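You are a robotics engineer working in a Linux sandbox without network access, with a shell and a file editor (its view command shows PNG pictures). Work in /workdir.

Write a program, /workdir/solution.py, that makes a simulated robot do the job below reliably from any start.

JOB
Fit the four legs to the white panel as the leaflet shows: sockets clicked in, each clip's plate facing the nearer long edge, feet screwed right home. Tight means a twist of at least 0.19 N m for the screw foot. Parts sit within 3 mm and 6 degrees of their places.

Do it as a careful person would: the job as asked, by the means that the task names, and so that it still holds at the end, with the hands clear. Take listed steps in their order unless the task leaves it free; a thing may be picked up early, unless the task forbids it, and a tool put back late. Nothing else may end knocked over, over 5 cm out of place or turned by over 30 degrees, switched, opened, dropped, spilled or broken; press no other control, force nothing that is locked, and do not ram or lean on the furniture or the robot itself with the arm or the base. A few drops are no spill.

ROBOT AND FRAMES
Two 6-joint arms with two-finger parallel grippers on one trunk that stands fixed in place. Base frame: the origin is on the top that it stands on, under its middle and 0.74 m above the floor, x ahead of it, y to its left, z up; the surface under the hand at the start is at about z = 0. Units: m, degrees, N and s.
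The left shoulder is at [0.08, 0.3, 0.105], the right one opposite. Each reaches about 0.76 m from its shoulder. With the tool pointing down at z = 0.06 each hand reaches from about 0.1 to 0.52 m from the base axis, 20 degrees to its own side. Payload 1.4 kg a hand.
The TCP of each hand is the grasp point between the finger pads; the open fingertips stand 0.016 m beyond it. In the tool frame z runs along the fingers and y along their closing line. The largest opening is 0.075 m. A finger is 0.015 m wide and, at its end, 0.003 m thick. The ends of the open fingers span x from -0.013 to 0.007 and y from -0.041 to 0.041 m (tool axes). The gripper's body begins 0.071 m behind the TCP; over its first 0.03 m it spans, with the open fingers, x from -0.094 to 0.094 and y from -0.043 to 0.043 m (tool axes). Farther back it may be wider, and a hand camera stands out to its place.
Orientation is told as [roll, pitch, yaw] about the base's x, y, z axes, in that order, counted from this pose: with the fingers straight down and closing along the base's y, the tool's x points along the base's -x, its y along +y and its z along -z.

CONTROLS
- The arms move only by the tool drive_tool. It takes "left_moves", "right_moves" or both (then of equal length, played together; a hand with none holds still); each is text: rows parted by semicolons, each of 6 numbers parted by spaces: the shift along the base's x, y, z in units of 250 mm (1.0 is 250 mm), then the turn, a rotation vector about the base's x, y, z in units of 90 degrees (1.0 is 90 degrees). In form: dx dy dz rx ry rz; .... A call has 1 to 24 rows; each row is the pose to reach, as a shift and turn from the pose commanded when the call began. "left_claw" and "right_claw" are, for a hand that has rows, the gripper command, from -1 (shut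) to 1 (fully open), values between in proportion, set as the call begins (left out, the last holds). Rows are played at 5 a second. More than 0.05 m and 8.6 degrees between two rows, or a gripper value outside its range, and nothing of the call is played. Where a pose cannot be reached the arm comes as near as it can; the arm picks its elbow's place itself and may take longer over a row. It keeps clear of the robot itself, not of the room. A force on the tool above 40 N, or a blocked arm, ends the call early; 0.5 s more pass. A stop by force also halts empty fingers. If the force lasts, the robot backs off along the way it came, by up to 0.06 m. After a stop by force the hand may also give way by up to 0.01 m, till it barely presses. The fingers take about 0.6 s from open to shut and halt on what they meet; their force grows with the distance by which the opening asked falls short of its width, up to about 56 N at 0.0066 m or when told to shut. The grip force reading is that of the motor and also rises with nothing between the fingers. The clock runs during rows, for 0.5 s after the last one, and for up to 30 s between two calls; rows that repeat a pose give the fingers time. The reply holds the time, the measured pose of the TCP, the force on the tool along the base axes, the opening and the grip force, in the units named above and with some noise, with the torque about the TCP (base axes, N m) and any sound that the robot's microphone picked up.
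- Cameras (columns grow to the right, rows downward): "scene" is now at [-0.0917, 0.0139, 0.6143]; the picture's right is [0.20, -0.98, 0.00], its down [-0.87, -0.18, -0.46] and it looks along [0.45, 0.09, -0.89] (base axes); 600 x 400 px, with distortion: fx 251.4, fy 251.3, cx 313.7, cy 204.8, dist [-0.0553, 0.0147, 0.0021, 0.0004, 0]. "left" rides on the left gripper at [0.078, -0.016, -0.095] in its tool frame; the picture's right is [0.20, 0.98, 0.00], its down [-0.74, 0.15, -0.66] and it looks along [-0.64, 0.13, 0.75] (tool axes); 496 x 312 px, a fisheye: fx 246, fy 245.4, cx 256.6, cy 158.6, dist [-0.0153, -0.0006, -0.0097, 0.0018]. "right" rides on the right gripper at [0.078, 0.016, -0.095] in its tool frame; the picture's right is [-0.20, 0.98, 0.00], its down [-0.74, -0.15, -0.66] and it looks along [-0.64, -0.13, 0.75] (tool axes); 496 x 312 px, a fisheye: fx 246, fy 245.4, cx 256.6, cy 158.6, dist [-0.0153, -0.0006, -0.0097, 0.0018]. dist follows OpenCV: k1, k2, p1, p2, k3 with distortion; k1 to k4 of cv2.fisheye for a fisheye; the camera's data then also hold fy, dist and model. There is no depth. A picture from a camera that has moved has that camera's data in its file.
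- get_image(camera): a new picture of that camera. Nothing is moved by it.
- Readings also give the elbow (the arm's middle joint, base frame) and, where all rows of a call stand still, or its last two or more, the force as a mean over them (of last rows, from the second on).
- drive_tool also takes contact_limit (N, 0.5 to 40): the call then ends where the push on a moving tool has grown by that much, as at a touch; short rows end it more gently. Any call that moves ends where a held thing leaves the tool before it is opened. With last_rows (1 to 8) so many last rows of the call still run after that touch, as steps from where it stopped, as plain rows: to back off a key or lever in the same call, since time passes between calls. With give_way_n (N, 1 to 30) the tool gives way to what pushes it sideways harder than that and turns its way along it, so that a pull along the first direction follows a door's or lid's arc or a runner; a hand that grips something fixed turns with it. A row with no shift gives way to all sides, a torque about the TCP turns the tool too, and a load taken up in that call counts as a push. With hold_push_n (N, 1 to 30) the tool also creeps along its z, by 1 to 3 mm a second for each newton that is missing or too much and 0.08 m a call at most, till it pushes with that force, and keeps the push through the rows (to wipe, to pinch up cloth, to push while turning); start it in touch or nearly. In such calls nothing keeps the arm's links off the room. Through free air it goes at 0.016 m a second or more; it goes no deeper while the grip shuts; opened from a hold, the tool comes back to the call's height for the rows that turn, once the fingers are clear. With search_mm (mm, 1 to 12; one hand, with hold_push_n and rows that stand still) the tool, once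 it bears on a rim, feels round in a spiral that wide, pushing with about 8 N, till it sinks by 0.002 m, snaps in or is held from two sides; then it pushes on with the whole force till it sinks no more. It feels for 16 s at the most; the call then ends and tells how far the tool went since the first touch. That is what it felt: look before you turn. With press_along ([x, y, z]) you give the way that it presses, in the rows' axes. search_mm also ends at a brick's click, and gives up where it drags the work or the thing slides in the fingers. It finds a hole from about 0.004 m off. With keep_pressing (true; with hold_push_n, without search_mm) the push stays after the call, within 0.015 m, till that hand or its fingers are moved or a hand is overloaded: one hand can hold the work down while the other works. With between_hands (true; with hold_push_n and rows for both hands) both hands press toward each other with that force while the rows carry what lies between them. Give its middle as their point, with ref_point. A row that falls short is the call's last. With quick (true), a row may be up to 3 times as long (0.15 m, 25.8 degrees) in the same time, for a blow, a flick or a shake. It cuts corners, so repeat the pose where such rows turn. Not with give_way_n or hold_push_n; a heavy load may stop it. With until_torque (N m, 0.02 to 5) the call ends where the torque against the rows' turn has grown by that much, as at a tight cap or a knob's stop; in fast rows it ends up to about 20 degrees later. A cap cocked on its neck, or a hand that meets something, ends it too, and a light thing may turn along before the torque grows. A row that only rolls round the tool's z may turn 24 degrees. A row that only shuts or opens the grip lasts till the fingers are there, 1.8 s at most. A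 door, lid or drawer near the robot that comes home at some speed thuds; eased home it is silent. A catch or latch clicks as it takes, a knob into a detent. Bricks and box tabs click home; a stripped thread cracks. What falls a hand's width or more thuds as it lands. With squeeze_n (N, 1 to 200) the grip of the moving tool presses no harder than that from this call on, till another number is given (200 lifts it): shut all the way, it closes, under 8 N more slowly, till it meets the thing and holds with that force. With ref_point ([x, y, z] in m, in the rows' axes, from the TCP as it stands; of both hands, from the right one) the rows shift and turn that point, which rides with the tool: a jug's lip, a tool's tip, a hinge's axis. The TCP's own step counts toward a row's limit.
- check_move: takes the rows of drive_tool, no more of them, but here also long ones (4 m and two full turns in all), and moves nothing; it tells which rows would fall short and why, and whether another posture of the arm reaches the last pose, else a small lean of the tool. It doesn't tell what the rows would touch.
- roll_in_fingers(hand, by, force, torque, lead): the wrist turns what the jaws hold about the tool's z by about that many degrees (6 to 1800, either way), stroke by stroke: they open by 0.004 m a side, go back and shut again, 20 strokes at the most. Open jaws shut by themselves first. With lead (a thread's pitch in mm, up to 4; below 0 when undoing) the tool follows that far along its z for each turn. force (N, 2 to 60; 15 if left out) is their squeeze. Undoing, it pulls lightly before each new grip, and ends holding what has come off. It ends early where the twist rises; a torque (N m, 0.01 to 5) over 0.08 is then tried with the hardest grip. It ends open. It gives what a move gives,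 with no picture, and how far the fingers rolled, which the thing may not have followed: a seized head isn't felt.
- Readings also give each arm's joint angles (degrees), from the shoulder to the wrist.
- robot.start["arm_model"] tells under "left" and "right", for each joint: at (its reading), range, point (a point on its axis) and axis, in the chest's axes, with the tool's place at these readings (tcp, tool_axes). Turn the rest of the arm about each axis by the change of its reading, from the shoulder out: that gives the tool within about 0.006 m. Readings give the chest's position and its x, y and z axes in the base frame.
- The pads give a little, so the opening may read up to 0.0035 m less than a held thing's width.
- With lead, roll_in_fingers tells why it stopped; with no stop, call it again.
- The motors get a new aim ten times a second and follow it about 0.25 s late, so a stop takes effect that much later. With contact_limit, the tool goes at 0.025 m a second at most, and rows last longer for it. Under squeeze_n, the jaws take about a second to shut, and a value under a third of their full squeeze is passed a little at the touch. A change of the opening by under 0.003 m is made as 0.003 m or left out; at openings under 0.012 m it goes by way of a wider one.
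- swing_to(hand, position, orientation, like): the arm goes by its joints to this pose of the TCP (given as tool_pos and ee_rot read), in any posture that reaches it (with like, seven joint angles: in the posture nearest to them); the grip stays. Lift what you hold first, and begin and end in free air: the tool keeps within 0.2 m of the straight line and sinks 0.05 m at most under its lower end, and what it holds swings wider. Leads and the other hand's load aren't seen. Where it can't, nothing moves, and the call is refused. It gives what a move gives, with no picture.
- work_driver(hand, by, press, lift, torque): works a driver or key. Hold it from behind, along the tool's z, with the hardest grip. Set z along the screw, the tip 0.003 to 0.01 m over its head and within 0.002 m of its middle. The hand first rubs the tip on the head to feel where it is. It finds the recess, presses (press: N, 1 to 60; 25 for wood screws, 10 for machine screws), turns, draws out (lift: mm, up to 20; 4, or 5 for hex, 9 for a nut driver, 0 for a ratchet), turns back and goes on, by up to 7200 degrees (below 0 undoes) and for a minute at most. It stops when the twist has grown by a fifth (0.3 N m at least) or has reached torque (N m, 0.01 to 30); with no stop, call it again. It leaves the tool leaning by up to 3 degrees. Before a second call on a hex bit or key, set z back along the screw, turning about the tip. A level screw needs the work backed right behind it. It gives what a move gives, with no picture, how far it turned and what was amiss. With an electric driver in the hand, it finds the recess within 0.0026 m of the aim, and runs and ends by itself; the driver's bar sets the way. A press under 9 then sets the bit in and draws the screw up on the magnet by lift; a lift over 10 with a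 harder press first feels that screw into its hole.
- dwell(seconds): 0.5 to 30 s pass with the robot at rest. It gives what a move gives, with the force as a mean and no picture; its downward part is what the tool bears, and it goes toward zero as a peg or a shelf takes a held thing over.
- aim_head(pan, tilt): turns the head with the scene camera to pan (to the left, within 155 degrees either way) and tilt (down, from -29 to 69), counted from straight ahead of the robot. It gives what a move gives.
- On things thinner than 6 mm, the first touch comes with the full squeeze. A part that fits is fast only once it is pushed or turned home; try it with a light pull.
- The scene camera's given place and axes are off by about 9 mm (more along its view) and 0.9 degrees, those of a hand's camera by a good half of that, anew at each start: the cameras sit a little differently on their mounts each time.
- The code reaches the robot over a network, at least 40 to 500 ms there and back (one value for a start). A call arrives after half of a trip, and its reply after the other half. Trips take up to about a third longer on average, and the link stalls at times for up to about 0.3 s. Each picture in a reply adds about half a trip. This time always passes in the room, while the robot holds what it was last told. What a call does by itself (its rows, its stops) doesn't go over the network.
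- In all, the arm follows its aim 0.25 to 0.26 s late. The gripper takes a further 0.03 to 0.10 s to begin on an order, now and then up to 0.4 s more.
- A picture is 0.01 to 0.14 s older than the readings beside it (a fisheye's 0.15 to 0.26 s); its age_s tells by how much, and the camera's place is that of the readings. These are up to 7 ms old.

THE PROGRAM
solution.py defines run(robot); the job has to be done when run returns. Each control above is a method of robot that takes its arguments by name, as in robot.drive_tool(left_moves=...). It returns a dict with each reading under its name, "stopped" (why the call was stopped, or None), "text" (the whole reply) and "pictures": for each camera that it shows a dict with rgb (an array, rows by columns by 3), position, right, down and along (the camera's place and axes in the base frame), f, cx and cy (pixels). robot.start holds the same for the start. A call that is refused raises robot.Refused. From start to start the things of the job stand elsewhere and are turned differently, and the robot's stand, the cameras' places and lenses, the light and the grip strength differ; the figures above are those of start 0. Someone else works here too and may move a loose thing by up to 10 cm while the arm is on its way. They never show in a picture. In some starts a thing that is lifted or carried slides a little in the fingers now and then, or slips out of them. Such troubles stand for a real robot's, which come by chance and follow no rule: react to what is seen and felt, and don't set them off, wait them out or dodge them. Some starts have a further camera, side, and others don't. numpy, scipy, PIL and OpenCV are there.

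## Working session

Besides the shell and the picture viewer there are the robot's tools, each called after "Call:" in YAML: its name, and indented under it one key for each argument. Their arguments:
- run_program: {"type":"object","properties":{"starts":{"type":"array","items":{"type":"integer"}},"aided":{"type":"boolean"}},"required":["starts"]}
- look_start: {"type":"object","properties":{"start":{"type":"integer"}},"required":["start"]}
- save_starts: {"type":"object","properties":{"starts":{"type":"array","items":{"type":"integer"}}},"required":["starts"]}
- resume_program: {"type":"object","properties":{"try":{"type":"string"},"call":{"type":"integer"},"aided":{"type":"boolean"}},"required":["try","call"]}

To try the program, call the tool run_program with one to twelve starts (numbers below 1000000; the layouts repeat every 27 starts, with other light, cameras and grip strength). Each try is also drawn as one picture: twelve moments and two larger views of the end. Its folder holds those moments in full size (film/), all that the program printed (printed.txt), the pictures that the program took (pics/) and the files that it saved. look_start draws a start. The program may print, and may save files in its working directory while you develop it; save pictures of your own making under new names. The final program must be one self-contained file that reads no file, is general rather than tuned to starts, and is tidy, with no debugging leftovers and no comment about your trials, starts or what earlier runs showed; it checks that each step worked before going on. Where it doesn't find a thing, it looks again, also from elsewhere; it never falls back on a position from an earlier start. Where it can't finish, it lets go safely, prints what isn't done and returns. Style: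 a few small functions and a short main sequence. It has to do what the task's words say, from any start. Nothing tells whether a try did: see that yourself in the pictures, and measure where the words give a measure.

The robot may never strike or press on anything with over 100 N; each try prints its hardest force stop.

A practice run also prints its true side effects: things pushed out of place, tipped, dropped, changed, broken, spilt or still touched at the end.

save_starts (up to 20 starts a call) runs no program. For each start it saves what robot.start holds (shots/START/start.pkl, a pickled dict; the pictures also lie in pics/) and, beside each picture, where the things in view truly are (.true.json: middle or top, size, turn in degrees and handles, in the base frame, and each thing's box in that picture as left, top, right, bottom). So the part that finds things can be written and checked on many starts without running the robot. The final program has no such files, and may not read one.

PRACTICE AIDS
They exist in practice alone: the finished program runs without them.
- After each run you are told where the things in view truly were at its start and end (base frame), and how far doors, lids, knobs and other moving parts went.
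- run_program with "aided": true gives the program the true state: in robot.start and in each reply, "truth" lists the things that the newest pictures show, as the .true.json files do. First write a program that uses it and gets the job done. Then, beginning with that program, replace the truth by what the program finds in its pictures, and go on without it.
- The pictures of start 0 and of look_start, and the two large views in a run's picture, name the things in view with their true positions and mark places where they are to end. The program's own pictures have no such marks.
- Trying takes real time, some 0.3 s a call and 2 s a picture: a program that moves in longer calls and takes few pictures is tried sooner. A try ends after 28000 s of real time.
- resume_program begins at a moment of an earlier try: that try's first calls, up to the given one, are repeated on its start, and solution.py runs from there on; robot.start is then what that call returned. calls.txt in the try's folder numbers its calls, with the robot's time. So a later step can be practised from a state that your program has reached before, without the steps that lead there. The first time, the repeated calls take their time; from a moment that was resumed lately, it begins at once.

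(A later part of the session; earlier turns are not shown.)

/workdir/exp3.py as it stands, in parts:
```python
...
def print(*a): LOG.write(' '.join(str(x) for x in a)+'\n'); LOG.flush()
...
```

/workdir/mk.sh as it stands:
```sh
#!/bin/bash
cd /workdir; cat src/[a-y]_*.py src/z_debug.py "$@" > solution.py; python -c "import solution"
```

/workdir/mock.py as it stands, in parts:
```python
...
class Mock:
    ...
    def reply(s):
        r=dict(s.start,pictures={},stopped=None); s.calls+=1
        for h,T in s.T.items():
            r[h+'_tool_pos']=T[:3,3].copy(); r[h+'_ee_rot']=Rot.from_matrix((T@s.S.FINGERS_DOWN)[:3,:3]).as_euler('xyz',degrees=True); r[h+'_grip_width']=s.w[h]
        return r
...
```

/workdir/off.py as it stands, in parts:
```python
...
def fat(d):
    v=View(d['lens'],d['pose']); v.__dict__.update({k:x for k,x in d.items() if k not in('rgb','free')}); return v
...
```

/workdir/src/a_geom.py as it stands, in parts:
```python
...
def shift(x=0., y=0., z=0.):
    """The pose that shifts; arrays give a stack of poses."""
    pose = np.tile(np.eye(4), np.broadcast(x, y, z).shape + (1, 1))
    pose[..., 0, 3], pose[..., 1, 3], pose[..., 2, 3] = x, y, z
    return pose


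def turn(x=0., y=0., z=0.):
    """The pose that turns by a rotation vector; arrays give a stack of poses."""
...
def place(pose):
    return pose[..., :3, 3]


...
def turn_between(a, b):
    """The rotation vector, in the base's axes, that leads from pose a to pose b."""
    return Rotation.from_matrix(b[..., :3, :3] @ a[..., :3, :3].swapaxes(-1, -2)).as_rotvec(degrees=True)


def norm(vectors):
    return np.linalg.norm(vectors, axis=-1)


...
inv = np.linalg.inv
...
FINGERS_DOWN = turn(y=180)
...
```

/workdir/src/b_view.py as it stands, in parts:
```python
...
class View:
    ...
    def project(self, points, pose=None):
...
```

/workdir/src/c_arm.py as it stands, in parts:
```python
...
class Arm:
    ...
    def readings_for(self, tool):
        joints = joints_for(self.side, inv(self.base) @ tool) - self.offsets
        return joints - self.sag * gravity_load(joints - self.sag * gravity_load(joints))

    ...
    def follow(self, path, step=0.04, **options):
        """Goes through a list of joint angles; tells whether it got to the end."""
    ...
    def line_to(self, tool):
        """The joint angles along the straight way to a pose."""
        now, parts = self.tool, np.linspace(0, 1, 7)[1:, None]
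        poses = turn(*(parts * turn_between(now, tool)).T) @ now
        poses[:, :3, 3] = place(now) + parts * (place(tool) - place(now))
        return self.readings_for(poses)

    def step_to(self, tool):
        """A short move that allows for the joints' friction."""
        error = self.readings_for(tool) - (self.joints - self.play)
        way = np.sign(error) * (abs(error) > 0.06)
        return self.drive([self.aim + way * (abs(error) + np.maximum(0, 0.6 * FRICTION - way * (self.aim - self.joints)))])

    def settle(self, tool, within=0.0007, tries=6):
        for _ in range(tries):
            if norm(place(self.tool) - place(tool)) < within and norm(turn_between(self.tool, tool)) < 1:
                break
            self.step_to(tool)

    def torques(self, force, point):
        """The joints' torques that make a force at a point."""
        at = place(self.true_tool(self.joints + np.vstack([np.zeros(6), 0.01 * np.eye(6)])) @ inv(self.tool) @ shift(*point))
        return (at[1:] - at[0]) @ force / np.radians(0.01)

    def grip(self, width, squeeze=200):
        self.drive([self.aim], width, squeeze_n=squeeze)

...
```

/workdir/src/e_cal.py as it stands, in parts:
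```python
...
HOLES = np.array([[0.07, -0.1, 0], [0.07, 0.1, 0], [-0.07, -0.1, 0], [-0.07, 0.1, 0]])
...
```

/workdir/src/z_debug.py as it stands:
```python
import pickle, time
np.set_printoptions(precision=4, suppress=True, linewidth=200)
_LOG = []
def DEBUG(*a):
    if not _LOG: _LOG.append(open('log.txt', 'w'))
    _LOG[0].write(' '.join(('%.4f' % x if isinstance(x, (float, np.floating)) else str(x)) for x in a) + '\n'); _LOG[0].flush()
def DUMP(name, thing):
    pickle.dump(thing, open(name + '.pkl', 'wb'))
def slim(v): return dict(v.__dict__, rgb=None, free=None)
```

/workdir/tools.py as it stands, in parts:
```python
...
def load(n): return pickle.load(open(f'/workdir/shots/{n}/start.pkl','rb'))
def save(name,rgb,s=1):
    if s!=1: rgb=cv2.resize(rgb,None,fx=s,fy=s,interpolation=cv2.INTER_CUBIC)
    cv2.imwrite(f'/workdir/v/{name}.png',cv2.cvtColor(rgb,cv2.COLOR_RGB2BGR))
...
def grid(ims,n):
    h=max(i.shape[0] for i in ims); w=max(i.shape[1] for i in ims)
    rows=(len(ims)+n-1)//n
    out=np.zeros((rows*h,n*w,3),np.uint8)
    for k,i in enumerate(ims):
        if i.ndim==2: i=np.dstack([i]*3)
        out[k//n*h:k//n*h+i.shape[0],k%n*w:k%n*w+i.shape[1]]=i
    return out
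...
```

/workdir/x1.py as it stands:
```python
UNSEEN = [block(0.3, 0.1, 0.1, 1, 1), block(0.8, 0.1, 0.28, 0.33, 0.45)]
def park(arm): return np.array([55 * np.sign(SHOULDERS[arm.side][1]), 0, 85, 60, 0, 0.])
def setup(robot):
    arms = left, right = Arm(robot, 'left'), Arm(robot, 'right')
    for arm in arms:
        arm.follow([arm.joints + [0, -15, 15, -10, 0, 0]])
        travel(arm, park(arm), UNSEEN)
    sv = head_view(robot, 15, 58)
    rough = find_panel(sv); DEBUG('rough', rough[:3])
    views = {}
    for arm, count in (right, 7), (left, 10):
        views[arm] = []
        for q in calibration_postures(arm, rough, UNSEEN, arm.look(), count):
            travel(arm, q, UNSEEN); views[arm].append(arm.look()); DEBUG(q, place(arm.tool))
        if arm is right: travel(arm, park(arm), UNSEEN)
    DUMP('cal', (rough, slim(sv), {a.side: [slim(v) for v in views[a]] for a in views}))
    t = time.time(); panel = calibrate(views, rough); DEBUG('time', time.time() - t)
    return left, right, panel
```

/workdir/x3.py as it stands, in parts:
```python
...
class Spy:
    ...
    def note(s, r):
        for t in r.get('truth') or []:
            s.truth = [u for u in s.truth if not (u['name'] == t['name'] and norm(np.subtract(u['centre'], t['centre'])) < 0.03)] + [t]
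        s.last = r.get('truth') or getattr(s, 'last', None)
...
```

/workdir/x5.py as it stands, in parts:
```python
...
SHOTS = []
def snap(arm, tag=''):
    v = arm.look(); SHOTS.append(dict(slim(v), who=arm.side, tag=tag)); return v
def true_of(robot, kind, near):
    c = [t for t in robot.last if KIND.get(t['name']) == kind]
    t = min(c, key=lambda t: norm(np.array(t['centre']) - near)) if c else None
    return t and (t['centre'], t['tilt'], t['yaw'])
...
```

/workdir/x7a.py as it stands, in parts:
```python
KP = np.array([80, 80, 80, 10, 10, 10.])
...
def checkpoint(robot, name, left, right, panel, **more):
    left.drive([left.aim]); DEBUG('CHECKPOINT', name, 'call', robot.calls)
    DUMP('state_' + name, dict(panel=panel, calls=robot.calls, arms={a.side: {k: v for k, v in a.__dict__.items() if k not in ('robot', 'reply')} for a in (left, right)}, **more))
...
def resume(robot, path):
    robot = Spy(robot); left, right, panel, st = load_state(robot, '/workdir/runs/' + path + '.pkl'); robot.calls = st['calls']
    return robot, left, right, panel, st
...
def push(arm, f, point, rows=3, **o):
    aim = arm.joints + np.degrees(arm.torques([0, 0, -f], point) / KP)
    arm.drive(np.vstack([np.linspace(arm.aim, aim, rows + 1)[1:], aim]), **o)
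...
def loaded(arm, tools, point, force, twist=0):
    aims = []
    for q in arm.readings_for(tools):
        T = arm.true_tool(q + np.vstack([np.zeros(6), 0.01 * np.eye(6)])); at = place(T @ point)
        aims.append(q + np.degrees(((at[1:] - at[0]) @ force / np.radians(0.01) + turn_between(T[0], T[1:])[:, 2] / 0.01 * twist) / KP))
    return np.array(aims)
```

View /workdir/v/a.png

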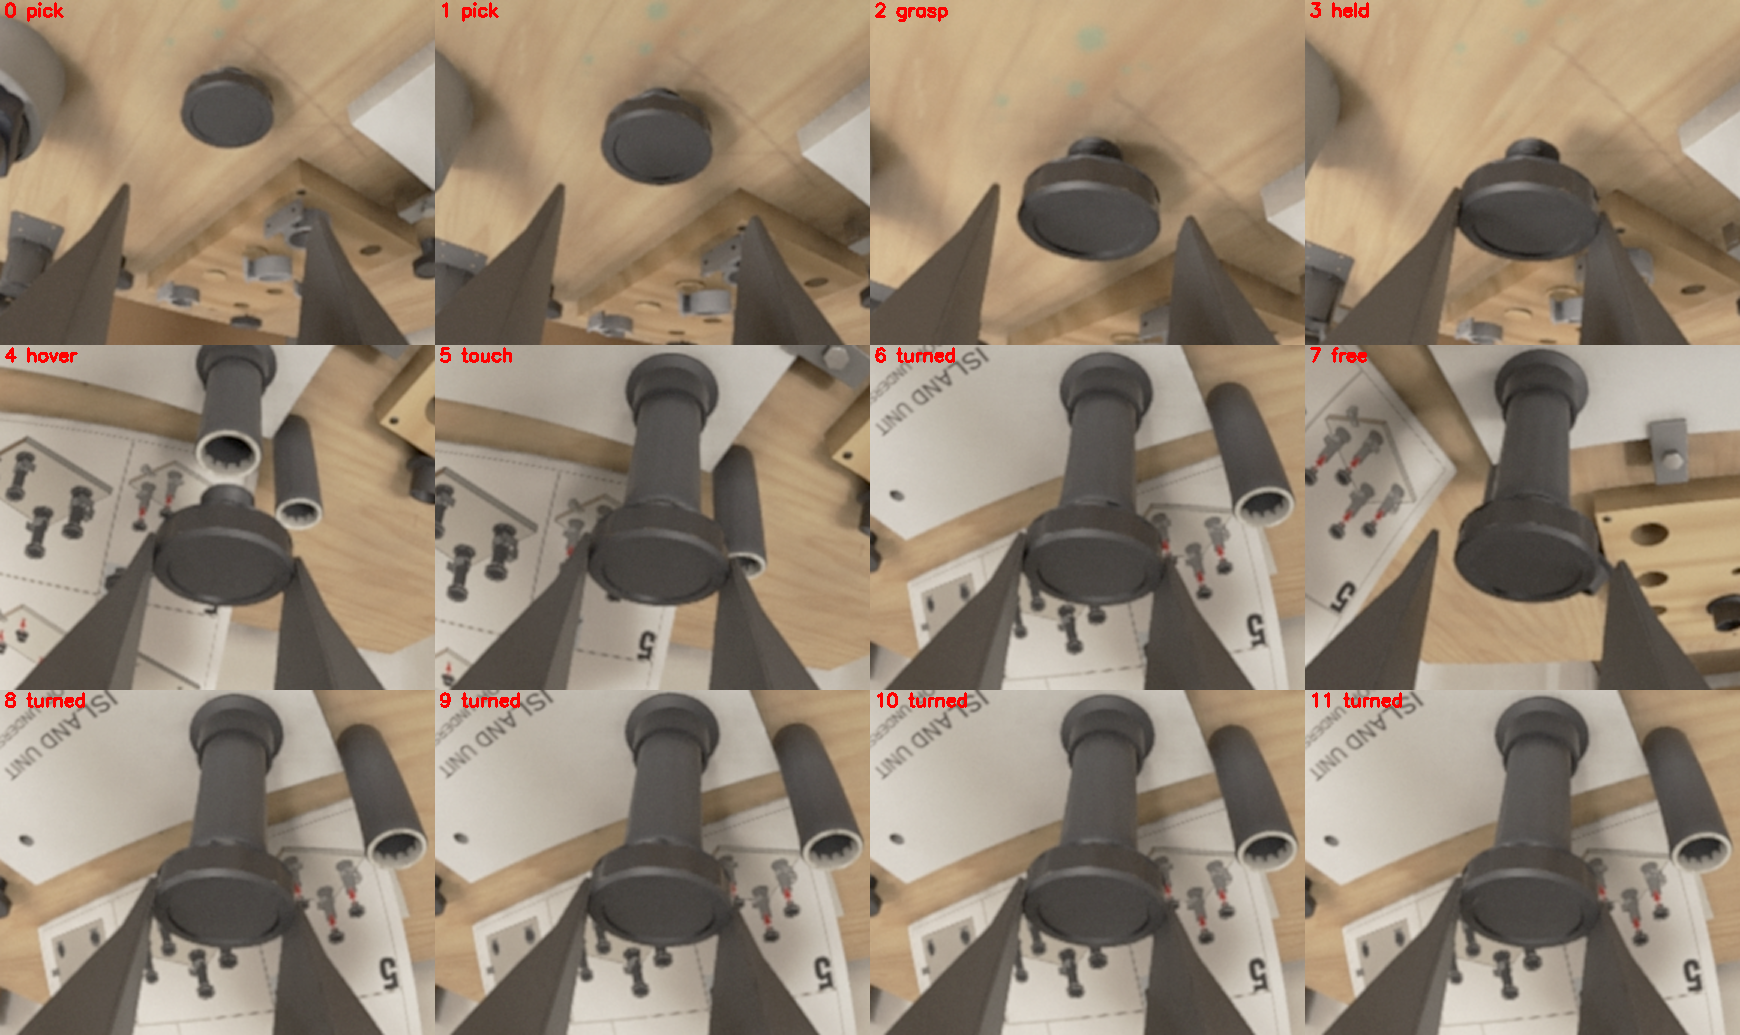

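```bash
cd /workdir && ls v | head -50; ls runs/007_start0/pics | head -40; cat runs/014_start12/printed.txt | head
```

```text
a.png
b.png
000_left.json
000_left.png
000_right.json
000_right.png
000_scene.json
000_scene.png
```

```bash
cd /workdir && ls runs/007_start0 runs/007_start12 runs/007_start17; python - <<'E'
import pickle,tools,cv2,numpy as np
import glob
for f in glob.glob('runs/007*/*.pkl'):
    d=pickle.load(open(f,'rb')); print(f,type(d),len(d))
    log,pics=d; print([(i,p.get('tag')) for i,p in enumerate(pics)])
E
```

```text
runs/007_start0:
calls.txt
film
film.png
pics
printed.txt
solution.py

runs/007_start12:
calls.txt
film
film.png
pics
printed.txt
solution.py

runs/007_start17:
calls.txt
film
film.png
pics
printed.txt
solution.py
```

```bash
cd /workdir && cat > x8.py <<'E'
def run(robot):
    robot, left, right, panel, st = resume(robot, '013_start12/state_tube'); arm = left; truth = st['truth']
    socket = panel @ shift(*HOLES[1]) @ shift(z=-0.0125); tube = socket @ shift(z=0.0175)
    try:
        T0 = arm.tool
        arm.follow(arm.line_to(shift(-0.02, 0, 0.03) @ T0))
        for y, z in (0.32, 0.19), (0.22, 0.19), (0.12, 0.19), (0.30, 0.15):
            arm.follow(arm.line_to(shift(0.51, y, z) @ turn(y=-42) @ FINGERS_DOWN)); snap(arm, 'leaflet')
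        arm.follow(arm.line_to(shift(0.51, 0.32, 0.19) @ turn(y=-42) @ FINGERS_DOWN)); arm.follow(arm.line_to(T0))
        tool = shift(z=-0.067) @ T0
        arm.follow(arm.line_to(tool), step=0.015); arm.settle(tool); arm.grip(0); held = inv(arm.tool) @ tube
        push(arm, -10, place(arm.tool @ held)); note(arm, '   pull', tool); DEBUG(true_of(robot, 'tube', place(tube)))
        for f in 5, 20, 30, 35, 38, 38, 20, 3, 0:
            push(arm, f, place(arm.tool @ held)); note(arm, 'push %d' % f, tool)
        snap(arm); DEBUG(true_of(robot, 'tube', place(tube)))
        push(arm, -10, place(arm.tool @ held)); note(arm, '   pull', tool); snap(arm); DEBUG(true_of(robot, 'tube', place(tube)))
        push(arm, 5, place(arm.tool @ held)); push(arm, 5, place(arm.tool @ held))
        axis = shift(*place(tube)); T = lambda a: axis @ turn(z=a) @ inv(axis) @ tool; at = 0
        for f in 0, 10, 20, 30:
            push(arm, f, place(arm.tool @ held))
            for end in 20, 0, -20, 0:
                arm.follow(loaded(arm, T(np.linspace(at, end, 5)[1:]), held, [0, 0, -f])); at = end
                note(arm, 'f %d turn %d' % (f, at), T(np.array(at))); DEBUG('      ', (arm.aim - arm.joints).round(2))
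    finally: DUMP('shots', SHOTS)
E
./mk.sh x1.py x3.py x5.py x7a.py x8.py
```

```text
(no output)
```

Call:
resume_program:
  try: "013_start12"
  call: 182
  aided: true

```text
start 12: the program ran to its end; ended at 302 s after 60 calls; force stops 0; side effects: legs leg1 is still touched; picture: runs/015_start12/film.png
truly, at the start (base frame, m): leg tube middle [0.449, 0.416, 0.048], turned -33.0 degrees; plinth clip middle [0.259, 0.005, 0.035], turned -90.0 degrees; plinth clip middle [0.286, -0.074, 0.039], turned -51.0 degrees; leg tube middle [0.201, 0.629, 0.048], turned 20.0 degrees; plinth clip middle [0.365, -0.084, 0.035], turned 99.0 degrees; leg tube middle [0.014, 0.474, 0.048], turned -21.0 degrees; plinth clip middle [0.259, -0.22, 0.035], turned -90.0 degrees; leg socket middle [0.265, 0.495, 0.034], turned -90.0 degrees; screw foot middle [0.142, 0.07, 0.019], turned 170.0 degrees; leg socket middle [0.414, 0.542, 0.022], turned 130.0 degrees; screw foot middle [0.437, 0.036, 0.019], turned 38.0 degrees; leg socket middle [0.265, 0.645, 0.034], turned -90.0 degrees; screw foot middle [0.172, -0.235, 0.019], turned -4.0 degrees; leg socket middle [0.363, 0.727, 0.034], turned 23.0 degrees; screw foot middle [0.402, -0.272, 0.02], turned 138.0 degrees; leaflet middle [0.608, 0.209, 0.133], turned -84.0 degrees
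truly, at the end (base frame, m): leg tube middle [0.449, 0.416, 0.048], turned -33.0 degrees; plinth clip middle [0.259, 0.005, 0.035], turned -90.0 degrees; leg tube middle [0.405, 0.349, 0.071], turned -12.0 degrees; plinth clip middle [0.286, -0.074, 0.039], turned -51.0 degrees; leg tube middle [0.201, 0.629, 0.048], turned 20.0 degrees; plinth clip middle [0.365, -0.084, 0.035], turned 99.0 degrees; leg tube middle [0.014, 0.474, 0.048], turned -21.0 degrees; plinth clip middle [0.259, -0.22, 0.035], turned -90.0 degrees; leg socket middle [0.405, 0.35, 0.026], turned -71.0 degrees; screw foot middle [0.142, 0.07, 0.019], turned 170.0 degrees; leg socket middle [0.414, 0.542, 0.022], turned 130.0 degrees; screw foot middle [0.437, 0.036, 0.019], turned 38.0 degrees; leg socket middle [0.265, 0.645, 0.034], turned -90.0 degrees; screw foot middle [0.172, -0.235, 0.019], turned -4.0 degrees; leg socket middle [0.363, 0.727, 0.034], turned 23.0 degrees; screw foot middle [0.402, -0.272, 0.02], turned 138.0 degrees
```

```bash
cd /workdir && cat runs/015_start12/log.txt | cut -c1-180; cat > /tmp/a.py <<'E'
import sys; sys.path.insert(0,'/workdir')
from off import *
SH=pickle.load(open('runs/015_start12/shots.pkl','rb')); ims=[]
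for d in SH[:4]:
    v=fat(d); c=np.array([0.608,0.209,0.133]); y=np.radians(6); n=np.array([np.cos(y),np.sin(y),0]); side=np.array([np.sin(y),-np.cos(y),0]); up=np.array([0,0,1.])+n*0.45; up/=norm(up)
    a,b=np.meshgrid(np.linspace(-0.23,0.23,900),np.linspace(0.16,-0.15,600)); P=c-n*0.03+a[...,None]*side+b[...,None]*up
    uv=v.project(P.reshape(-1,3)).reshape(600,900,2).astype(np.float32); ims.append(cv2.remap(v.lens['rgb'],uv,None,cv2.INTER_CUBIC))
tools.save('a',tools.grid(ims,2))
E
python /tmp/a.py
```

```text
   pull t 251.1000 [-0.8  0.3 10.8] [ 0.4 -1.3 -0.2] F [-2.6, -0.5, -3.4] M [-0.04, 0.11, 0.01] w 31.0 g 50.7000 
([0.405, 0.349, 0.082], 2, -11.0)
push 5 t 252.7000 [-2.3  0.1  4.2] [ 0.3 -0.8 -0.2] F [1.5, -0.8, 0.6] M [0.05, -0.02, 0.0] w 31.0 g 51.4000 
push 20 t 254.3000 [-3.9 -0.1 -2.5] [ 0.2  0.  -0.1] F [1.3, 1.2, 19.2] M [-0.14, 0.05, -0.04] w 31.0 g 50.9000 
push 30 t 255.9000 [-6.8 -0.7 -8.5] [-0.   1.3 -0. ] F [0.2, 0.5, 27.1] M [-0.21, 0.04, -0.01] w 31.0 g 50.7000 
push 35 t 257.5000 [-7.  -0.8 -9. ] [-0.1  1.3 -0. ] F [-0.5, 1.5, 34.5] M [-0.26, 0.17, -0.01] w 31.0 g 51.4000 
push 38 t 259.1000 [-6.9 -1.4 -9.3] [-0.3  1.3 -0.1] F [-0.2, 0.5, 35.6] M [-0.24, 0.16, -0.01] w 31.0 g 51.3000 
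push 38 t 260.7000 [-6.9 -1.3 -9.5] [-0.3  1.4 -0.1] F [-1.4, 1.8, 35.9] M [-0.37, -0.07, -0.03] w 31.0 g 51.0000 
push 20 t 262.3000 [-4.  -1.2 -4.6] [-0.2  0.1 -0. ] F [0.1, 1.4, 22.4] M [-0.15, 0.04, -0.02] w 31.0 g 50.8000 
push 3 t 263.9000 [-1.4 -0.9 -1.5] [-0.1 -0.7 -0.1] F [-0.6, 0.1, 3.6] M [-0.05, -0.02, 0.03] w 31.0 g 50.9000 
push 0 t 265.4000 [-1.  -0.9 -1. ] [-0.1 -0.9 -0.1] F [0.1, 0.1, -0.3] M [-0.03, -0.01, -0.03] w 31.0 g 51.3000 
([0.405, 0.35, 0.071], 0, -11.0)
   pull t 268.4000 [-0.9 -0.7 11.4] [ 0.2 -2.4  0. ] F [-2.9, 0.1, -2.1] M [-0.02, 0.08, -0.02] w 31.0 g 51.1000 
([0.405, 0.35, 0.083], 1, -11.0)
f 0 turn 20 t 276.2000 [-0.9  1.8 -0.8] [-0.1 -0.4 -0.4] F [0.7, 0.0, 0.8] M [0.02, 0.03, -0.05] w 31.0 g 51.0000 
       [-0.28  0.49 -0.82  0.8  -0.37 -0.7 ]
f 0 turn 0 t 277.6000 [ 0.4  0.  -0.7] [0.6 0.4 0.2] F [0.3, 0.8, 1.2] M [0.0, 0.0, 0.04] w 31.0 g 50.6000 
       [ 0.21 -0.44  0.43 -0.34  0.7   0.19]
f 0 turn -20 t 279.0000 [ 0.9  0.3 -0.5] [0.5 0.2 0.7] F [0.2, 0.6, 1.4] M [-0.02, -0.02, 0.08] w 31.0 g 51.1000 
       [ 0.11 -0.34  0.3  -0.07  0.74  0.73]
f 0 turn 0 t 280.4000 [-0.1  0.5 -0.8] [-0.3  0.2 -0.2] F [-2.5, 0.3, -0.1] M [0.0, -0.02, -0.07] w 31.0 g 51.2000 
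       [-0.09 -0.19  0.09 -0.08 -0.34 -0.29]
f 10 turn 20 t 283.4000 [-1.2  1.1 -1.8] [-0.1 -0.  -0.6] F [-2.8, -0.4, 8.1] M [0.01, -0.2, -0.06] w 31.0 g 50.5000 
       [-0.16  2.64  1.33  2.57  0.12 -0.77]
f 10 turn 0 t 285.0000 [-0.4  0.7 -1.7] [0.2 0.3 0.9] F [1.6, -0.6, 11.0] M [-0.02, -0.11, 0.11] w 31.0 g 51.1000 
       [-0.12  2.21  1.96  2.27  0.66  0.7 ]
f 10 turn -20 t 286.4000 [-0.  -0.7 -1.7] [ 0.2 -0.   0.8] F [-1.3, -0.1, 8.9] M [-0.08, -0.07, 0.07] w 31.0 g 51.1000 
       [0.11 2.5  1.55 2.74 0.38 0.81]
f 10 turn 0 t 287.8000 [-1.   0.3 -1.7] [-0.2  0.2 -0.6] F [-0.7, 1.0, 8.4] M [0.02, -0.1, -0.1] w 31.0 g 51.4000 
       [-0.05  2.39  1.73  2.39 -0.17 -0.66]
f 20 turn 20 t 290.8000 [-2.3 -0.4 -2.5] [-0.   0.4 -0.9] F [-1.2, 0.2, 18.4] M [-0.04, -0.33, -0.17] w 31.0 g 50.6000 
       [ 0.12  4.97  3.35  4.27  0.7  -0.86]
f 20 turn 0 t 292.4000 [-1.6 -0.9 -2.6] [0.2 0.6 1.1] F [-0.2, 0.8, 18.9] M [-0.08, -0.25, 0.13] w 31.0 g 50.3000 
       [0.15 4.62 3.87 4.33 1.06 1.12]
f 20 turn -20 t 293.8000 [-1.3 -1.  -2.6] [0.1 0.4 1.4] F [0.3, 1.3, 19.7] M [-0.18, -0.14, 0.13] w 31.0 g 51.2000 
       [0.1  4.8  3.6  4.65 0.38 1.4 ]
f 20 turn 0 t 295.2000 [-2.5  0.5 -2.7] [-0.4  0.6 -1.1] F [-1.8, 0.5, 18.3] M [0.03, -0.33, -0.16] w 31.0 g 51.1000 
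       [-0.23  4.74  3.7   4.37 -0.39 -1.24]
f 30 turn 20 t 298.2000 [-5.6 -0.6 -8.3] [-0.6  1.9 -1.1] F [-1.5, 1.3, 24.8] M [-0.01, -0.52, -0.22] w 31.0 g 51.4000 
       [-0.09  6.52  5.3   5.65  0.69 -1.22]
f 30 turn 0 t 299.6000 [-5.2 -1.3 -8.6] [-0.5  1.7  1.8] F [0.3, 1.4, 26.3] M [-0.19, -0.24, 0.11] w 31.0 g 51.1000 
       [-0.15  6.49  5.39  6.36  0.77  1.6 ]
f 30 turn -20 t 301.0000 [-4.5 -1.2 -8.5] [-0.6  1.9  2. ] F [0.4, 0.7, 26.7] M [-0.15, 0.05, 0.25] w 31.0 g 50.9000 
       [-0.17  6.3   5.6   6.27 -0.08  1.85]
f 30 turn 0 t 302.4000 [-5.7 -0.5 -8.6] [-0.6  1.9 -1.4] F [-0.4, 0.5, 27.4] M [-0.04, -0.35, -0.19] w 31.0 g 51.3000 
       [-0.13  6.44  5.47  6.2  -0.25 -1.55]
```

View /workdir/v/a.png

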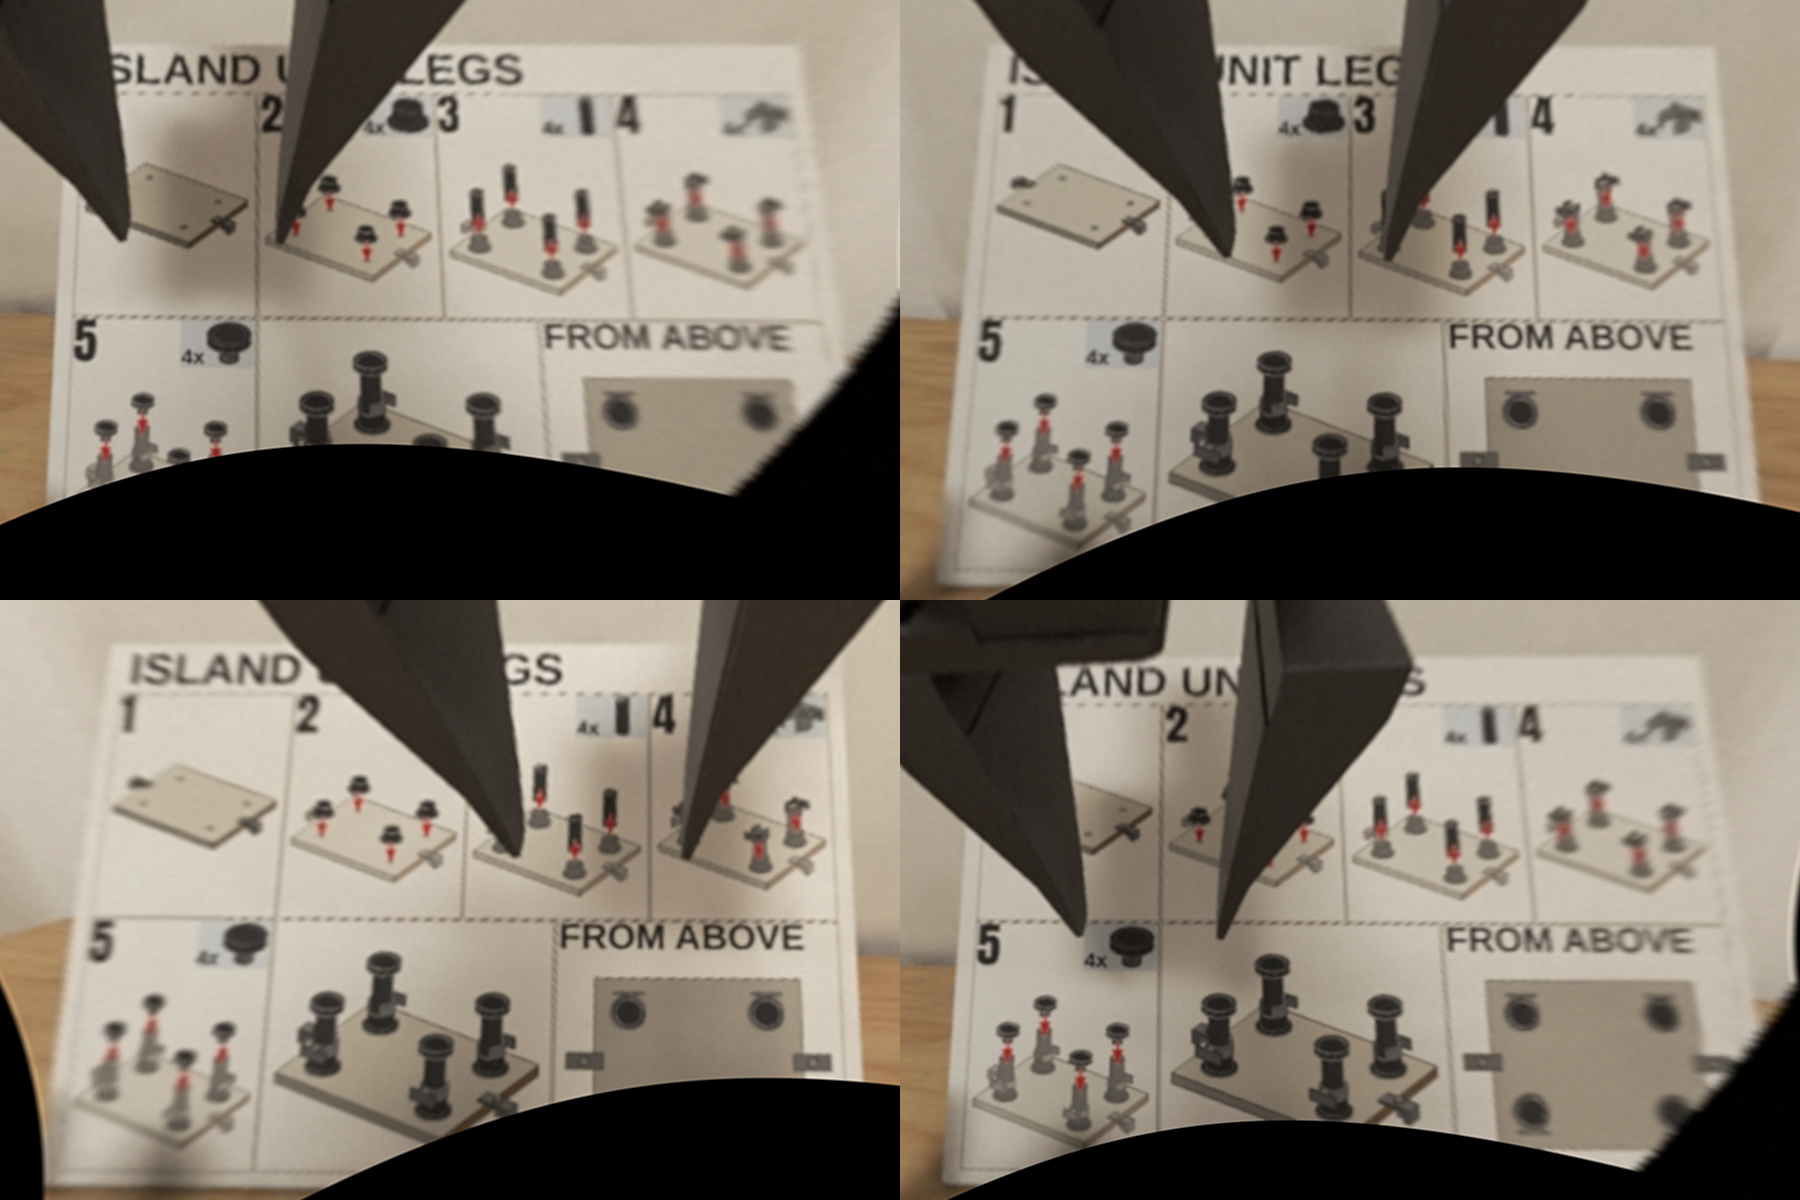

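```bash
cd /workdir && cat >> x7a.py <<'E'
def twist_of(arm, leg):
    about = lambda a: leg @ turn(z=a) @ inv(leg) @ arm.tool
    rates = (arm.readings_for(about(-0.5)) - arm.readings_for(about(0.5)))
    return (KP * np.radians(arm.aim - arm.joints)) @ rates
E
cat > x8.py <<'E'
def run(robot):
    robot, left, right, panel, st = resume(robot, '014_start12/state_turned'); arm = left; tool = st['tool']; held = st['held']
    socket = panel @ shift(*HOLES[1]) @ shift(z=-0.0125); tube = socket @ shift(z=0.0175); target = tube @ shift(z=0.095 - 0.024)
    try:
        axis = shift(*place(target)); h = 0.010; span = 60
        T = lambda a: shift(z=h) @ axis @ turn(z=a) @ inv(axis) @ tool
        at = 50; F = 20
        for stroke in range(13):
            arm.follow(loaded(arm, T(np.array([at])), held, [0, 0, -F]), step=0.015); out = []
            for end in np.linspace(at, -span, 7)[1:]:
                arm.follow(loaded(arm, T(np.linspace(at, end, 4)[1:]), held, [0, 0, -F])); at = end
                out.append((twist_of(arm, axis), arm.reply['left_torque'][2], arm.force[2], arm.reply['text'].count('heard')))
            out = np.array(out).T; DEBUG('twist', out[0].round(2), 'M', out[1], 'F', out[2].mean().round(1), out[3].sum())
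            arm.follow(loaded(arm, T(np.array([at])), held, [0, 0, -3]), step=0.015)
            h = place(arm.tool)[2] - place(tool)[2]
            snap(arm, 'turned'); f, t = true_of(robot, 'foot', place(target)), true_of(robot, 'tube', place(target)); DEBUG('h', h * 1000, f, t, (f[2] - t[2]) % 360)
            arm.step_to(T(np.array(at))); arm.grip(0.066)
            arm.follow(arm.readings_for(T(np.linspace(at, span, 12)))); at = span; DEBUG('free twist', twist_of(arm, axis)); arm.settle(T(np.array(at)), 0.001, 2)
            arm.grip(0); note(arm, 'shut', T(np.array(at)))
            if stroke in (5, 7, 9, 12): checkpoint(robot, 's%d' % stroke, left, right, panel, held=held, tool=tool, h=h)
    finally: DUMP('shots', SHOTS)
E
./mk.sh x1.py x3.py x5.py x7a.py x8.py
```

```text
(no output)
```

Call:
resume_program:
  try: "014_start12"
  call: 294
  aided: true

```text
start 12: the program ran to its end; ended at 665 s after 205 calls; force stops 0; side effects: legs foot0 is still touched; picture: runs/016_start12/film.png
truly, at the start (base frame, m): leg tube middle [0.449, 0.416, 0.048], turned -33.0 degrees; plinth clip middle [0.259, 0.005, 0.035], turned -90.0 degrees; plinth clip middle [0.286, -0.074, 0.039], turned -51.0 degrees; leg tube middle [0.201, 0.629, 0.048], turned 20.0 degrees; plinth clip middle [0.365, -0.084, 0.035], turned 99.0 degrees; leg tube middle [0.014, 0.474, 0.048], turned -21.0 degrees; plinth clip middle [0.259, -0.22, 0.035], turned -90.0 degrees; leg socket middle [0.265, 0.495, 0.034], turned -90.0 degrees; screw foot middle [0.142, 0.07, 0.019], turned 170.0 degrees; leg socket middle [0.414, 0.542, 0.022], turned 130.0 degrees; screw foot middle [0.437, 0.036, 0.019], turned 38.0 degrees; leg socket middle [0.265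, 0.645, 0.034], turned -90.0 degrees; screw foot middle [0.172, -0.235, 0.019], turned -4.0 degrees; leg socket middle [0.363, 0.727, 0.034], turned 23.0 degrees; screw foot middle [0.402, -0.272, 0.02], turned 138.0 degrees; leaflet middle [0.608, 0.209, 0.133], turned -84.0 degrees
truly, at the end (base frame, m): leg tube middle [0.449, 0.416, 0.048], turned -33.0 degrees; plinth clip middle [0.259, 0.005, 0.035], turned -90.0 degrees; leg tube middle [0.405, 0.35, 0.071], turned 131.0 degrees; plinth clip middle [0.286, -0.074, 0.039], turned -51.0 degrees; leg tube middle [0.201, 0.629, 0.048], turned 20.0 degrees; plinth clip middle [0.365, -0.084, 0.035], turned 99.0 degrees; leg tube middle [0.014, 0.474, 0.048], turned -21.0 degrees; plinth clip middle [0.259, -0.22, 0.035], turned -90.0 degrees; leg socket middle [0.405, 0.35, 0.026], turned -74.0 degrees; screw foot middle [0.404, 0.351, 0.115], turned 49.0 degrees; leg socket middle [0.414, 0.542, 0.022], turned 130.0 degrees; screw foot middle [0.437, 0.036, 0.019], turned 38.0 degrees; leg socket middle [0.265, 0.645, 0.034], turned -90.0 degrees; screw foot middle [0.172, -0.235, 0.019], turned -4.0 degrees; screw foot middle [0.402, -0.272, 0.02], turned 138.0 degrees; leaflet middle [0.608, 0.209, 0.133], turned -84.0 degrees
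```

```bash
cd /workdir && cat runs/016_start12/log.txt | cut -c1-180
```

```text
twist [0.24 0.14 0.15 0.14 0.17 0.23] M [0.06 0.06 0.02 0.05 0.07 0.03] F 19.2000 0.0000
h 9.1491 ([0.405, 0.35, 0.12], 0, 47.0) ([0.405, 0.35, 0.071], 0, 148.0) 259.0000
free twist -0.7321
shut t 388.3000 [1.5 0.6 0.3] [-0.1  0.2  0.4] F [0.2, -0.4, 0.1] M [-0.02, -0.02, 0.0] w 49.9 g 50.8000 
twist [0.21 0.26 0.19 0.21 0.43 0.4 ] M [0.05 0.06 0.03 0.02 0.06 0.04] F 19.8000 0.0000
h 8.1807 ([0.406, 0.35, 0.119], 0, -73.0) ([0.406, 0.35, 0.071], 0, 144.0) 143.0000
free twist -0.5438
shut t 410.4000 [-0.3 -0.  -0.2] [0.1 0.1 0.4] F [-1.4, -0.3, 0.5] M [-0.06, 0.01, 0.0] w 49.9 g 50.9000 
twist [0.18 0.22 0.11 0.12 0.24 0.21] M [0.01 0.02 0.07 0.02 0.09 0.08] F 19.4000 0.0000
h 6.5742 ([0.405, 0.351, 0.118], 0, 167.0) ([0.405, 0.35, 0.071], 0, 138.0) 29.0000
free twist -0.4448
shut t 433.4000 [ 1.1 -1.7  0.4] [ 0.1  0.3 -0.2] F [-0.6, 0.9, 0.4] M [0.03, 0.02, -0.03] w 49.9 g 51.2000 
twist [0.16 0.15 0.09 0.16 0.09 0.15] M [0.08 0.01 0.11 0.04 0.04 0.08] F 20.0000 0.0000
h 5.2807 ([0.405, 0.35, 0.117], 0, 48.0) ([0.405, 0.35, 0.071], 0, 134.0) 274.0000
free twist -0.5531
shut t 456.6000 [-3.2 -2.3 -3.2] [-0.1  0.9 -0.2] F [0.5, 0.9, 0.4] M [0.02, -0.02, 0.0] w 49.9 g 51.1000 
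twist [0.09 0.2  0.19 0.13 0.3  0.12] M [0.06 0.09 0.04 0.06 0.02 0.02] F 18.7000 0.0000
h 0.8145 ([0.407, 0.352, 0.117], 2, -72.0) ([0.406, 0.351, 0.071], 2, 125.0) 163.0000
free twist -0.6554
shut t 479.7000 [ 0.4 -1.  -1.3] [-0.2  0.  -0.2] F [0.2, 0.0, 0.6] M [-0.01, 0.03, 0.01] w 49.6 g 50.5000 
twist [0.3  0.1  0.14 0.12 0.17 0.17] M [0.07 0.07 0.07 0.07 0.06 0.08] F 19.5000 0.0000
h -1.4112 ([0.406, 0.35, 0.116], 0, 169.0) ([0.406, 0.35, 0.071], 0, 122.0) 47.0000
free twist -0.5898
shut t 501.9000 [ 0.6 -0.4  0.7] [0.1 0.3 0.1] F [-0.5, -0.1, -0.3] M [-0.02, -0.01, 0.01] w 49.6 g 50.7000 
CHECKPOINT s5 call 388
twist [0.18 0.17 0.2  0.35 0.26 0.28] M [0.07 0.01 0.06 0.01 0.03 0.06] F 19.6000 0.0000
h -2.1454 ([0.405, 0.35, 0.115], 0, 49.0) ([0.405, 0.35, 0.071], 0, 117.0) 292.0000
free twist -0.5144
shut t 525.0000 [ 0.8 -0.3  0.5] [-0.4 -0.   0.2] F [-0.6, -0.5, 0.0] M [0.0, 0.02, -0.02] w 49.6 g 51.1000 
twist [0.35 0.26 0.18 0.3  0.23 0.36] M [0.13 0.12 0.13 0.15 0.11 0.09] F 20.7000 0.0000
h -2.2498 ([0.405, 0.35, 0.115], 0, -71.0) ([0.405, 0.35, 0.071], 0, 11.0) 278.0000
free twist -0.6626
shut t 548.7000 [ 0.5 -0.6 -1. ] [ 0.1 -0.   0.2] F [1.2, -0.8, 0.6] M [0.06, 0.01, -0.02] w 49.6 g 51.5000 
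CHECKPOINT s7 call 420
twist [0.11 0.29 0.22 0.21 0.17 0.32] M [0.07 0.18 0.17 0.1  0.12 0.13] F 19.2000 0.0000
h -3.6860 ([0.405, 0.35, 0.115], 0, 169.0) ([0.405, 0.35, 0.071], 0, -110.0) 279.0000
free twist -0.4047
shut t 572.9000 [ 1.1 -0.1 -0.2] [0.  0.2 0.3] F [-0.5, -1.0, 0.4] M [0.01, 0.01, -0.02] w 49.6 g 51.7000 
twist [0.32 0.25 0.24 0.28 0.37 0.57] M [0.16 0.13 0.15 0.15 0.06 0.04] F 19.8000 0.0000
h -4.2234 ([0.405, 0.35, 0.115], 0, 49.0) ([0.405, 0.35, 0.071], 0, 130.0) 279.0000
free twist -0.4451
shut t 595.1000 [ 1.1 -0.1 -0.4] [ 0.   0.1 -0. ] F [-0.5, -0.1, 0.3] M [0.01, 0.03, -0.02] w 49.6 g 50.7000 
CHECKPOINT s9 call 452
twist [0.25 0.34 0.22 0.38 0.4  0.34] M [0.12 0.09 0.09 0.15 0.15 0.12] F 19.2000 0.0000
h -4.9573 ([0.405, 0.351, 0.115], 0, -71.0) ([0.405, 0.351, 0.071], 0, 11.0) 278.0000
free twist -0.6451
shut t 619.4000 [ 0.1 -1.  -1.6] [-0.1  0.1 -0.1] F [1.2, 0.1, 1.8] M [0.04, 0.02, 0.0] w 49.6 g 51.4000 
twist [0.44 0.37 0.22 0.23 0.17 0.28] M [0.13 0.13 0.1  0.11 0.07 0.16] F 19.1000 0.0000
h -6.8951 ([0.405, 0.35, 0.114], 0, 170.0) ([0.405, 0.35, 0.071], 0, -109.0) 279.0000
free twist -0.4344
shut t 641.6000 [ 0.1 -0.6  0.5] [0.2 0.1 0. ] F [-1.7, 0.5, -0.1] M [-0.04, -0.04, 0.0] w 49.6 g 51.9000 
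twist [0.38 0.2  0.25 0.29 0.34 0.37] M [0.11 0.1  0.11 0.12 0.18 0.14] F 19.6000 0.0000
h -6.9297 ([0.405, 0.351, 0.115], 0, 50.0) ([0.405, 0.351, 0.071], 0, 131.0) 279.0000
free twist -0.4194
shut t 663.8000 [-0.2 -0.8 -0.5] [ 0.2 -0.   0.2] F [-0.9, -0.1, 0.6] M [-0.04, -0.03, -0.01] w 49.6 g 51.0000 
CHECKPOINT s12 call 499
```

```bash
cd /workdir && cat > x8.py <<'E'
def run(robot):
    robot, left, right, panel, st = resume(robot, '016_start12/state_s7'); arm = left; tool = st['tool']; held = st['held']
    socket = panel @ shift(*HOLES[1]) @ shift(z=-0.0125); tube = socket @ shift(z=0.0175); target = tube @ shift(z=0.095 - 0.024)
    try:
        axis = shift(*place(target)); h = 0.002
        T = lambda a: shift(z=h) @ axis @ turn(z=a) @ inv(axis) @ tool
        def report():
            snap(arm, 'turned'); f, t, s = [true_of(robot, k, place(target)) for k in ('foot', 'tube', 'socket')]; DEBUG('   ', f, t, s, (f[2] - t[2]) % 360)
        for F, L, way in (33, 0, 0), (30, 4, 0), (30, 7, 0), (30, 7, 180), (30, 10, 180), (15, 7, 180), (30, 7, 90):
            arm.grip(0.066); arm.follow(arm.readings_for(T(np.linspace(-20 if L else 60, 20, 6)))); arm.settle(T(np.array(20)), 0.001, 3); arm.grip(0)
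            cap = inv(arm.tool) @ target @ shift(z=0.033)
            W = np.array([L * np.cos(np.radians(way)), L * np.sin(np.radians(way)), -F])
            def go(a):
                c = arm.tool @ cap; goal = shift(*place(c)) @ turn(z=a) @ shift(*-place(c)) @ arm.tool
                arm.follow([arm.joints + arm.readings_for(goal) - arm.readings_for(arm.tool) + np.degrees(arm.torques(W, place(c)) / KP)], step=0.015)
                r = arm.reply; return np.r_[r['left_torque'][2] + np.cross(place(arm.tool) - place(arm.tool @ cap), arm.force)[2], arm.force, (place(arm.tool @ cap) - place(target) - [0, 0, 0.033]) * 1000]
            for k in range(3): o = go(0)
            DEBUG('load', F, L, way, o.round(2), arm.reply['stopped'])
            out = np.array([go(-8) for k in range(6)]); DEBUG('   M', out[:, 0].round(2), 'F', out[:, 1:4].mean(0).round(1), 'at', out[-1, 4:].round(1), 'turned', turn_between(T(np.array(20)), arm.tool).round(1), arm.reply['text'].count('heard'))
            report()
            W = np.array([0, 0, -3.]); go(0); go(0); W = np.zeros(3); go(0); report()
    finally: DUMP('shots', SHOTS)
E
./mk.sh x1.py x3.py x5.py x7a.py x8.py
```

```text
(no output)
```

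Call:
resume_program:
  try: "016_start12"
  call: 420
  aided: true

```text
start 12: the program ran to its end; ended at 721 s after 148 calls; force stops 0; side effects: legs foot0 is still touched; picture: runs/017_start12/film.png
truly, at the start (base frame, m): leg tube middle [0.449, 0.416, 0.048], turned -33.0 degrees; plinth clip middle [0.259, 0.005, 0.035], turned -90.0 degrees; plinth clip middle [0.286, -0.074, 0.039], turned -51.0 degrees; leg tube middle [0.201, 0.629, 0.048], turned 20.0 degrees; plinth clip middle [0.365, -0.084, 0.035], turned 99.0 degrees; leg tube middle [0.014, 0.474, 0.048], turned -21.0 degrees; plinth clip middle [0.259, -0.22, 0.035], turned -90.0 degrees; leg socket middle [0.265, 0.495, 0.034], turned -90.0 degrees; screw foot middle [0.142, 0.07, 0.019], turned 170.0 degrees; leg socket middle [0.414, 0.542, 0.022], turned 130.0 degrees; screw foot middle [0.437, 0.036, 0.019], turned 38.0 degrees; leg socket middle [0.265, 0.645, 0.034], turned -90.0 degrees; screw foot middle [0.172, -0.235, 0.019], turned -4.0 degrees; leg socket middle [0.363, 0.727, 0.034], turned 23.0 degrees; screw foot middle [0.402, -0.272, 0.02], turned 138.0 degrees; leaflet middle [0.608, 0.209, 0.133], turned -84.0 degrees
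truly, at the end (base frame, m): leg tube middle [0.449, 0.416, 0.048], turned -33.0 degrees; plinth clip middle [0.259, 0.005, 0.035], turned -90.0 degrees; leg tube middle [0.405, 0.351, 0.071], turned 109.0 degrees; plinth clip middle [0.286, -0.074, 0.039], turned -51.0 degrees; leg tube middle [0.201, 0.629, 0.048], turned 20.0 degrees; plinth clip middle [0.365, -0.084, 0.035], turned 99.0 degrees; leg tube middle [0.014, 0.474, 0.048], turned -21.0 degrees; plinth clip middle [0.259, -0.22, 0.035], turned -90.0 degrees; leg socket middle [0.405, 0.35, 0.026], turned -76.0 degrees; screw foot middle [0.405, 0.351, 0.114], turned 18.0 degrees; leg socket middle [0.414, 0.542, 0.022], turned 130.0 degrees; screw foot middle [0.437, 0.036, 0.019], turned 38.0 degrees; screw foot middle [0.172, -0.235, 0.019], turned -4.0 degrees; leg socket middle [0.363, 0.727, 0.034], turned 23.0 degrees; screw foot middle [0.402, -0.272, 0.02], turned 138.0 degrees; leaflet middle [0.608, 0.209, 0.133], turned -84.0 degrees
```

```bash
cd /workdir && cat runs/017_start12/log.txt | cut -c1-180
```

```text
load 33 0 0 [ 0.05  0.   -1.   32.2  -4.37 -0.43 -8.45] None
   M [0.15 0.18 0.13 0.18 0.15 0.18] F [-1.9 -0.8 31.6] at [-3.5 -2.8 -8.7] turned [ -0.2   2.5 -38.9] 0
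    ([0.405, 0.35, 0.114], 0, -111.0) ([0.405, 0.35, 0.071], 0, -22.0) ([0.405, 0.35, 0.026], 0, -73.0) 271.0000
    ([0.405, 0.35, 0.114], 0, -111.0) ([0.405, 0.35, 0.071], 0, -22.0) ([0.405, 0.35, 0.026], 0, -73.0) 271.0000
load 30 4 0 [ 0.   -3.8  -0.4  30.8  -1.56 -1.06 -7.71] None
   M [0.19 0.19 0.22 0.25 0.08 0.25] F [-5.3 -0.3 30.3] at [-0.2 -2.6 -7.6] turned [ -0.3   2.1 -37.4] 0
    ([0.406, 0.35, 0.115], 1, -149.0) ([0.406, 0.35, 0.071], 1, -60.0) ([0.405, 0.35, 0.026], 0, -73.0) 271.0000
    ([0.406, 0.35, 0.115], 1, -149.0) ([0.406, 0.35, 0.071], 1, -60.0) ([0.405, 0.35, 0.026], 0, -73.0) 271.0000
load 30 7 0 [ 0.04 -6.5  -0.7  30.5  -0.09 -1.12 -8.12] None
   M [0.2  0.21 0.19 0.23 0.21 0.19] F [-7.  -0.8 30.2] at [ 1.6 -2.3 -7.9] turned [ -0.5   1.5 -37. ] 0
    ([0.407, 0.35, 0.115], 1, 173.0) ([0.406, 0.35, 0.071], 1, -96.0) ([0.405, 0.35, 0.026], 0, -74.0) 269.0000
    ([0.407, 0.35, 0.115], 1, 173.0) ([0.406, 0.35, 0.071], 1, -96.0) ([0.405, 0.35, 0.026], 0, -74.0) 269.0000
load 30 7 180 [ 0.    5.   -0.2  30.8  -6.98 -1.15 -9.26] None
   M [0.17 0.21 0.28 0.21 0.19 0.16] F [ 4.8 -0.4 29.9] at [-6.8 -1.5 -9.5] turned [ -0.6   2.7 -37.8] 0
    ([0.404, 0.35, 0.114], 0, 135.0) ([0.404, 0.35, 0.071], 0, -135.0) ([0.405, 0.35, 0.026], 0, -74.0) 270.0000
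    ([0.404, 0.35, 0.114], 0, 134.0) ([0.405, 0.35, 0.071], 0, -135.0) ([0.405, 0.35, 0.026], 0, -74.0) 269.0000
load 30 10 180 [ 0.04  7.5  -1.1  30.3  -7.01 -0.35 -8.33] None
   M [0.24 0.21 0.2  0.19 0.19 0.31] F [ 7.5 -0.1 30. ] at [-7.  -2.2 -8.6] turned [ -0.3   3.  -38. ] 0
    ([0.404, 0.349, 0.115], 1, 96.0) ([0.404, 0.349, 0.071], 1, -174.0) ([0.405, 0.35, 0.026], 0, -75.0) 270.0000
    ([0.404, 0.35, 0.115], 1, 96.0) ([0.404, 0.35, 0.071], 1, -174.0) ([0.405, 0.35, 0.026], 0, -75.0) 270.0000
load 15 7 180 [ 0.02  4.6   0.7  17.5  -5.34  0.04 -2.54] None
   M [0.13 0.13 0.07 0.13 0.09 0.12] F [ 5.1  0.  15.5] at [-6.8  0.1 -2. ] turned [ -0.6   0.5 -41.4] 0
    ([0.402, 0.35, 0.115], 2, 54.0) ([0.403, 0.35, 0.071], 2, 145.0) ([0.405, 0.35, 0.026], 0, -75.0) 269.0000
    ([0.402, 0.35, 0.115], 2, 54.0) ([0.404, 0.35, 0.071], 2, 145.0) ([0.405, 0.35, 0.026], 0, -75.0) 269.0000
load 30 7 90 [-0.03 -1.6  -4.8  30.1  -3.63  2.01 -7.78] None
   M [0.1  0.24 0.22 0.2  0.17 0.2 ] F [-1.  -6.9 30.7] at [-3.8  3.  -8. ] turned [ -0.3   1.8 -34.7] 0
    ([0.405, 0.351, 0.114], 0, 18.0) ([0.405, 0.351, 0.071], 0, 109.0) ([0.405, 0.35, 0.026], 0, -76.0) 269.0000
    ([0.405, 0.351, 0.114], 0, 18.0) ([0.405, 0.351, 0.071], 0, 109.0) ([0.405, 0.35, 0.026], 0, -76.0) 269.0000
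```

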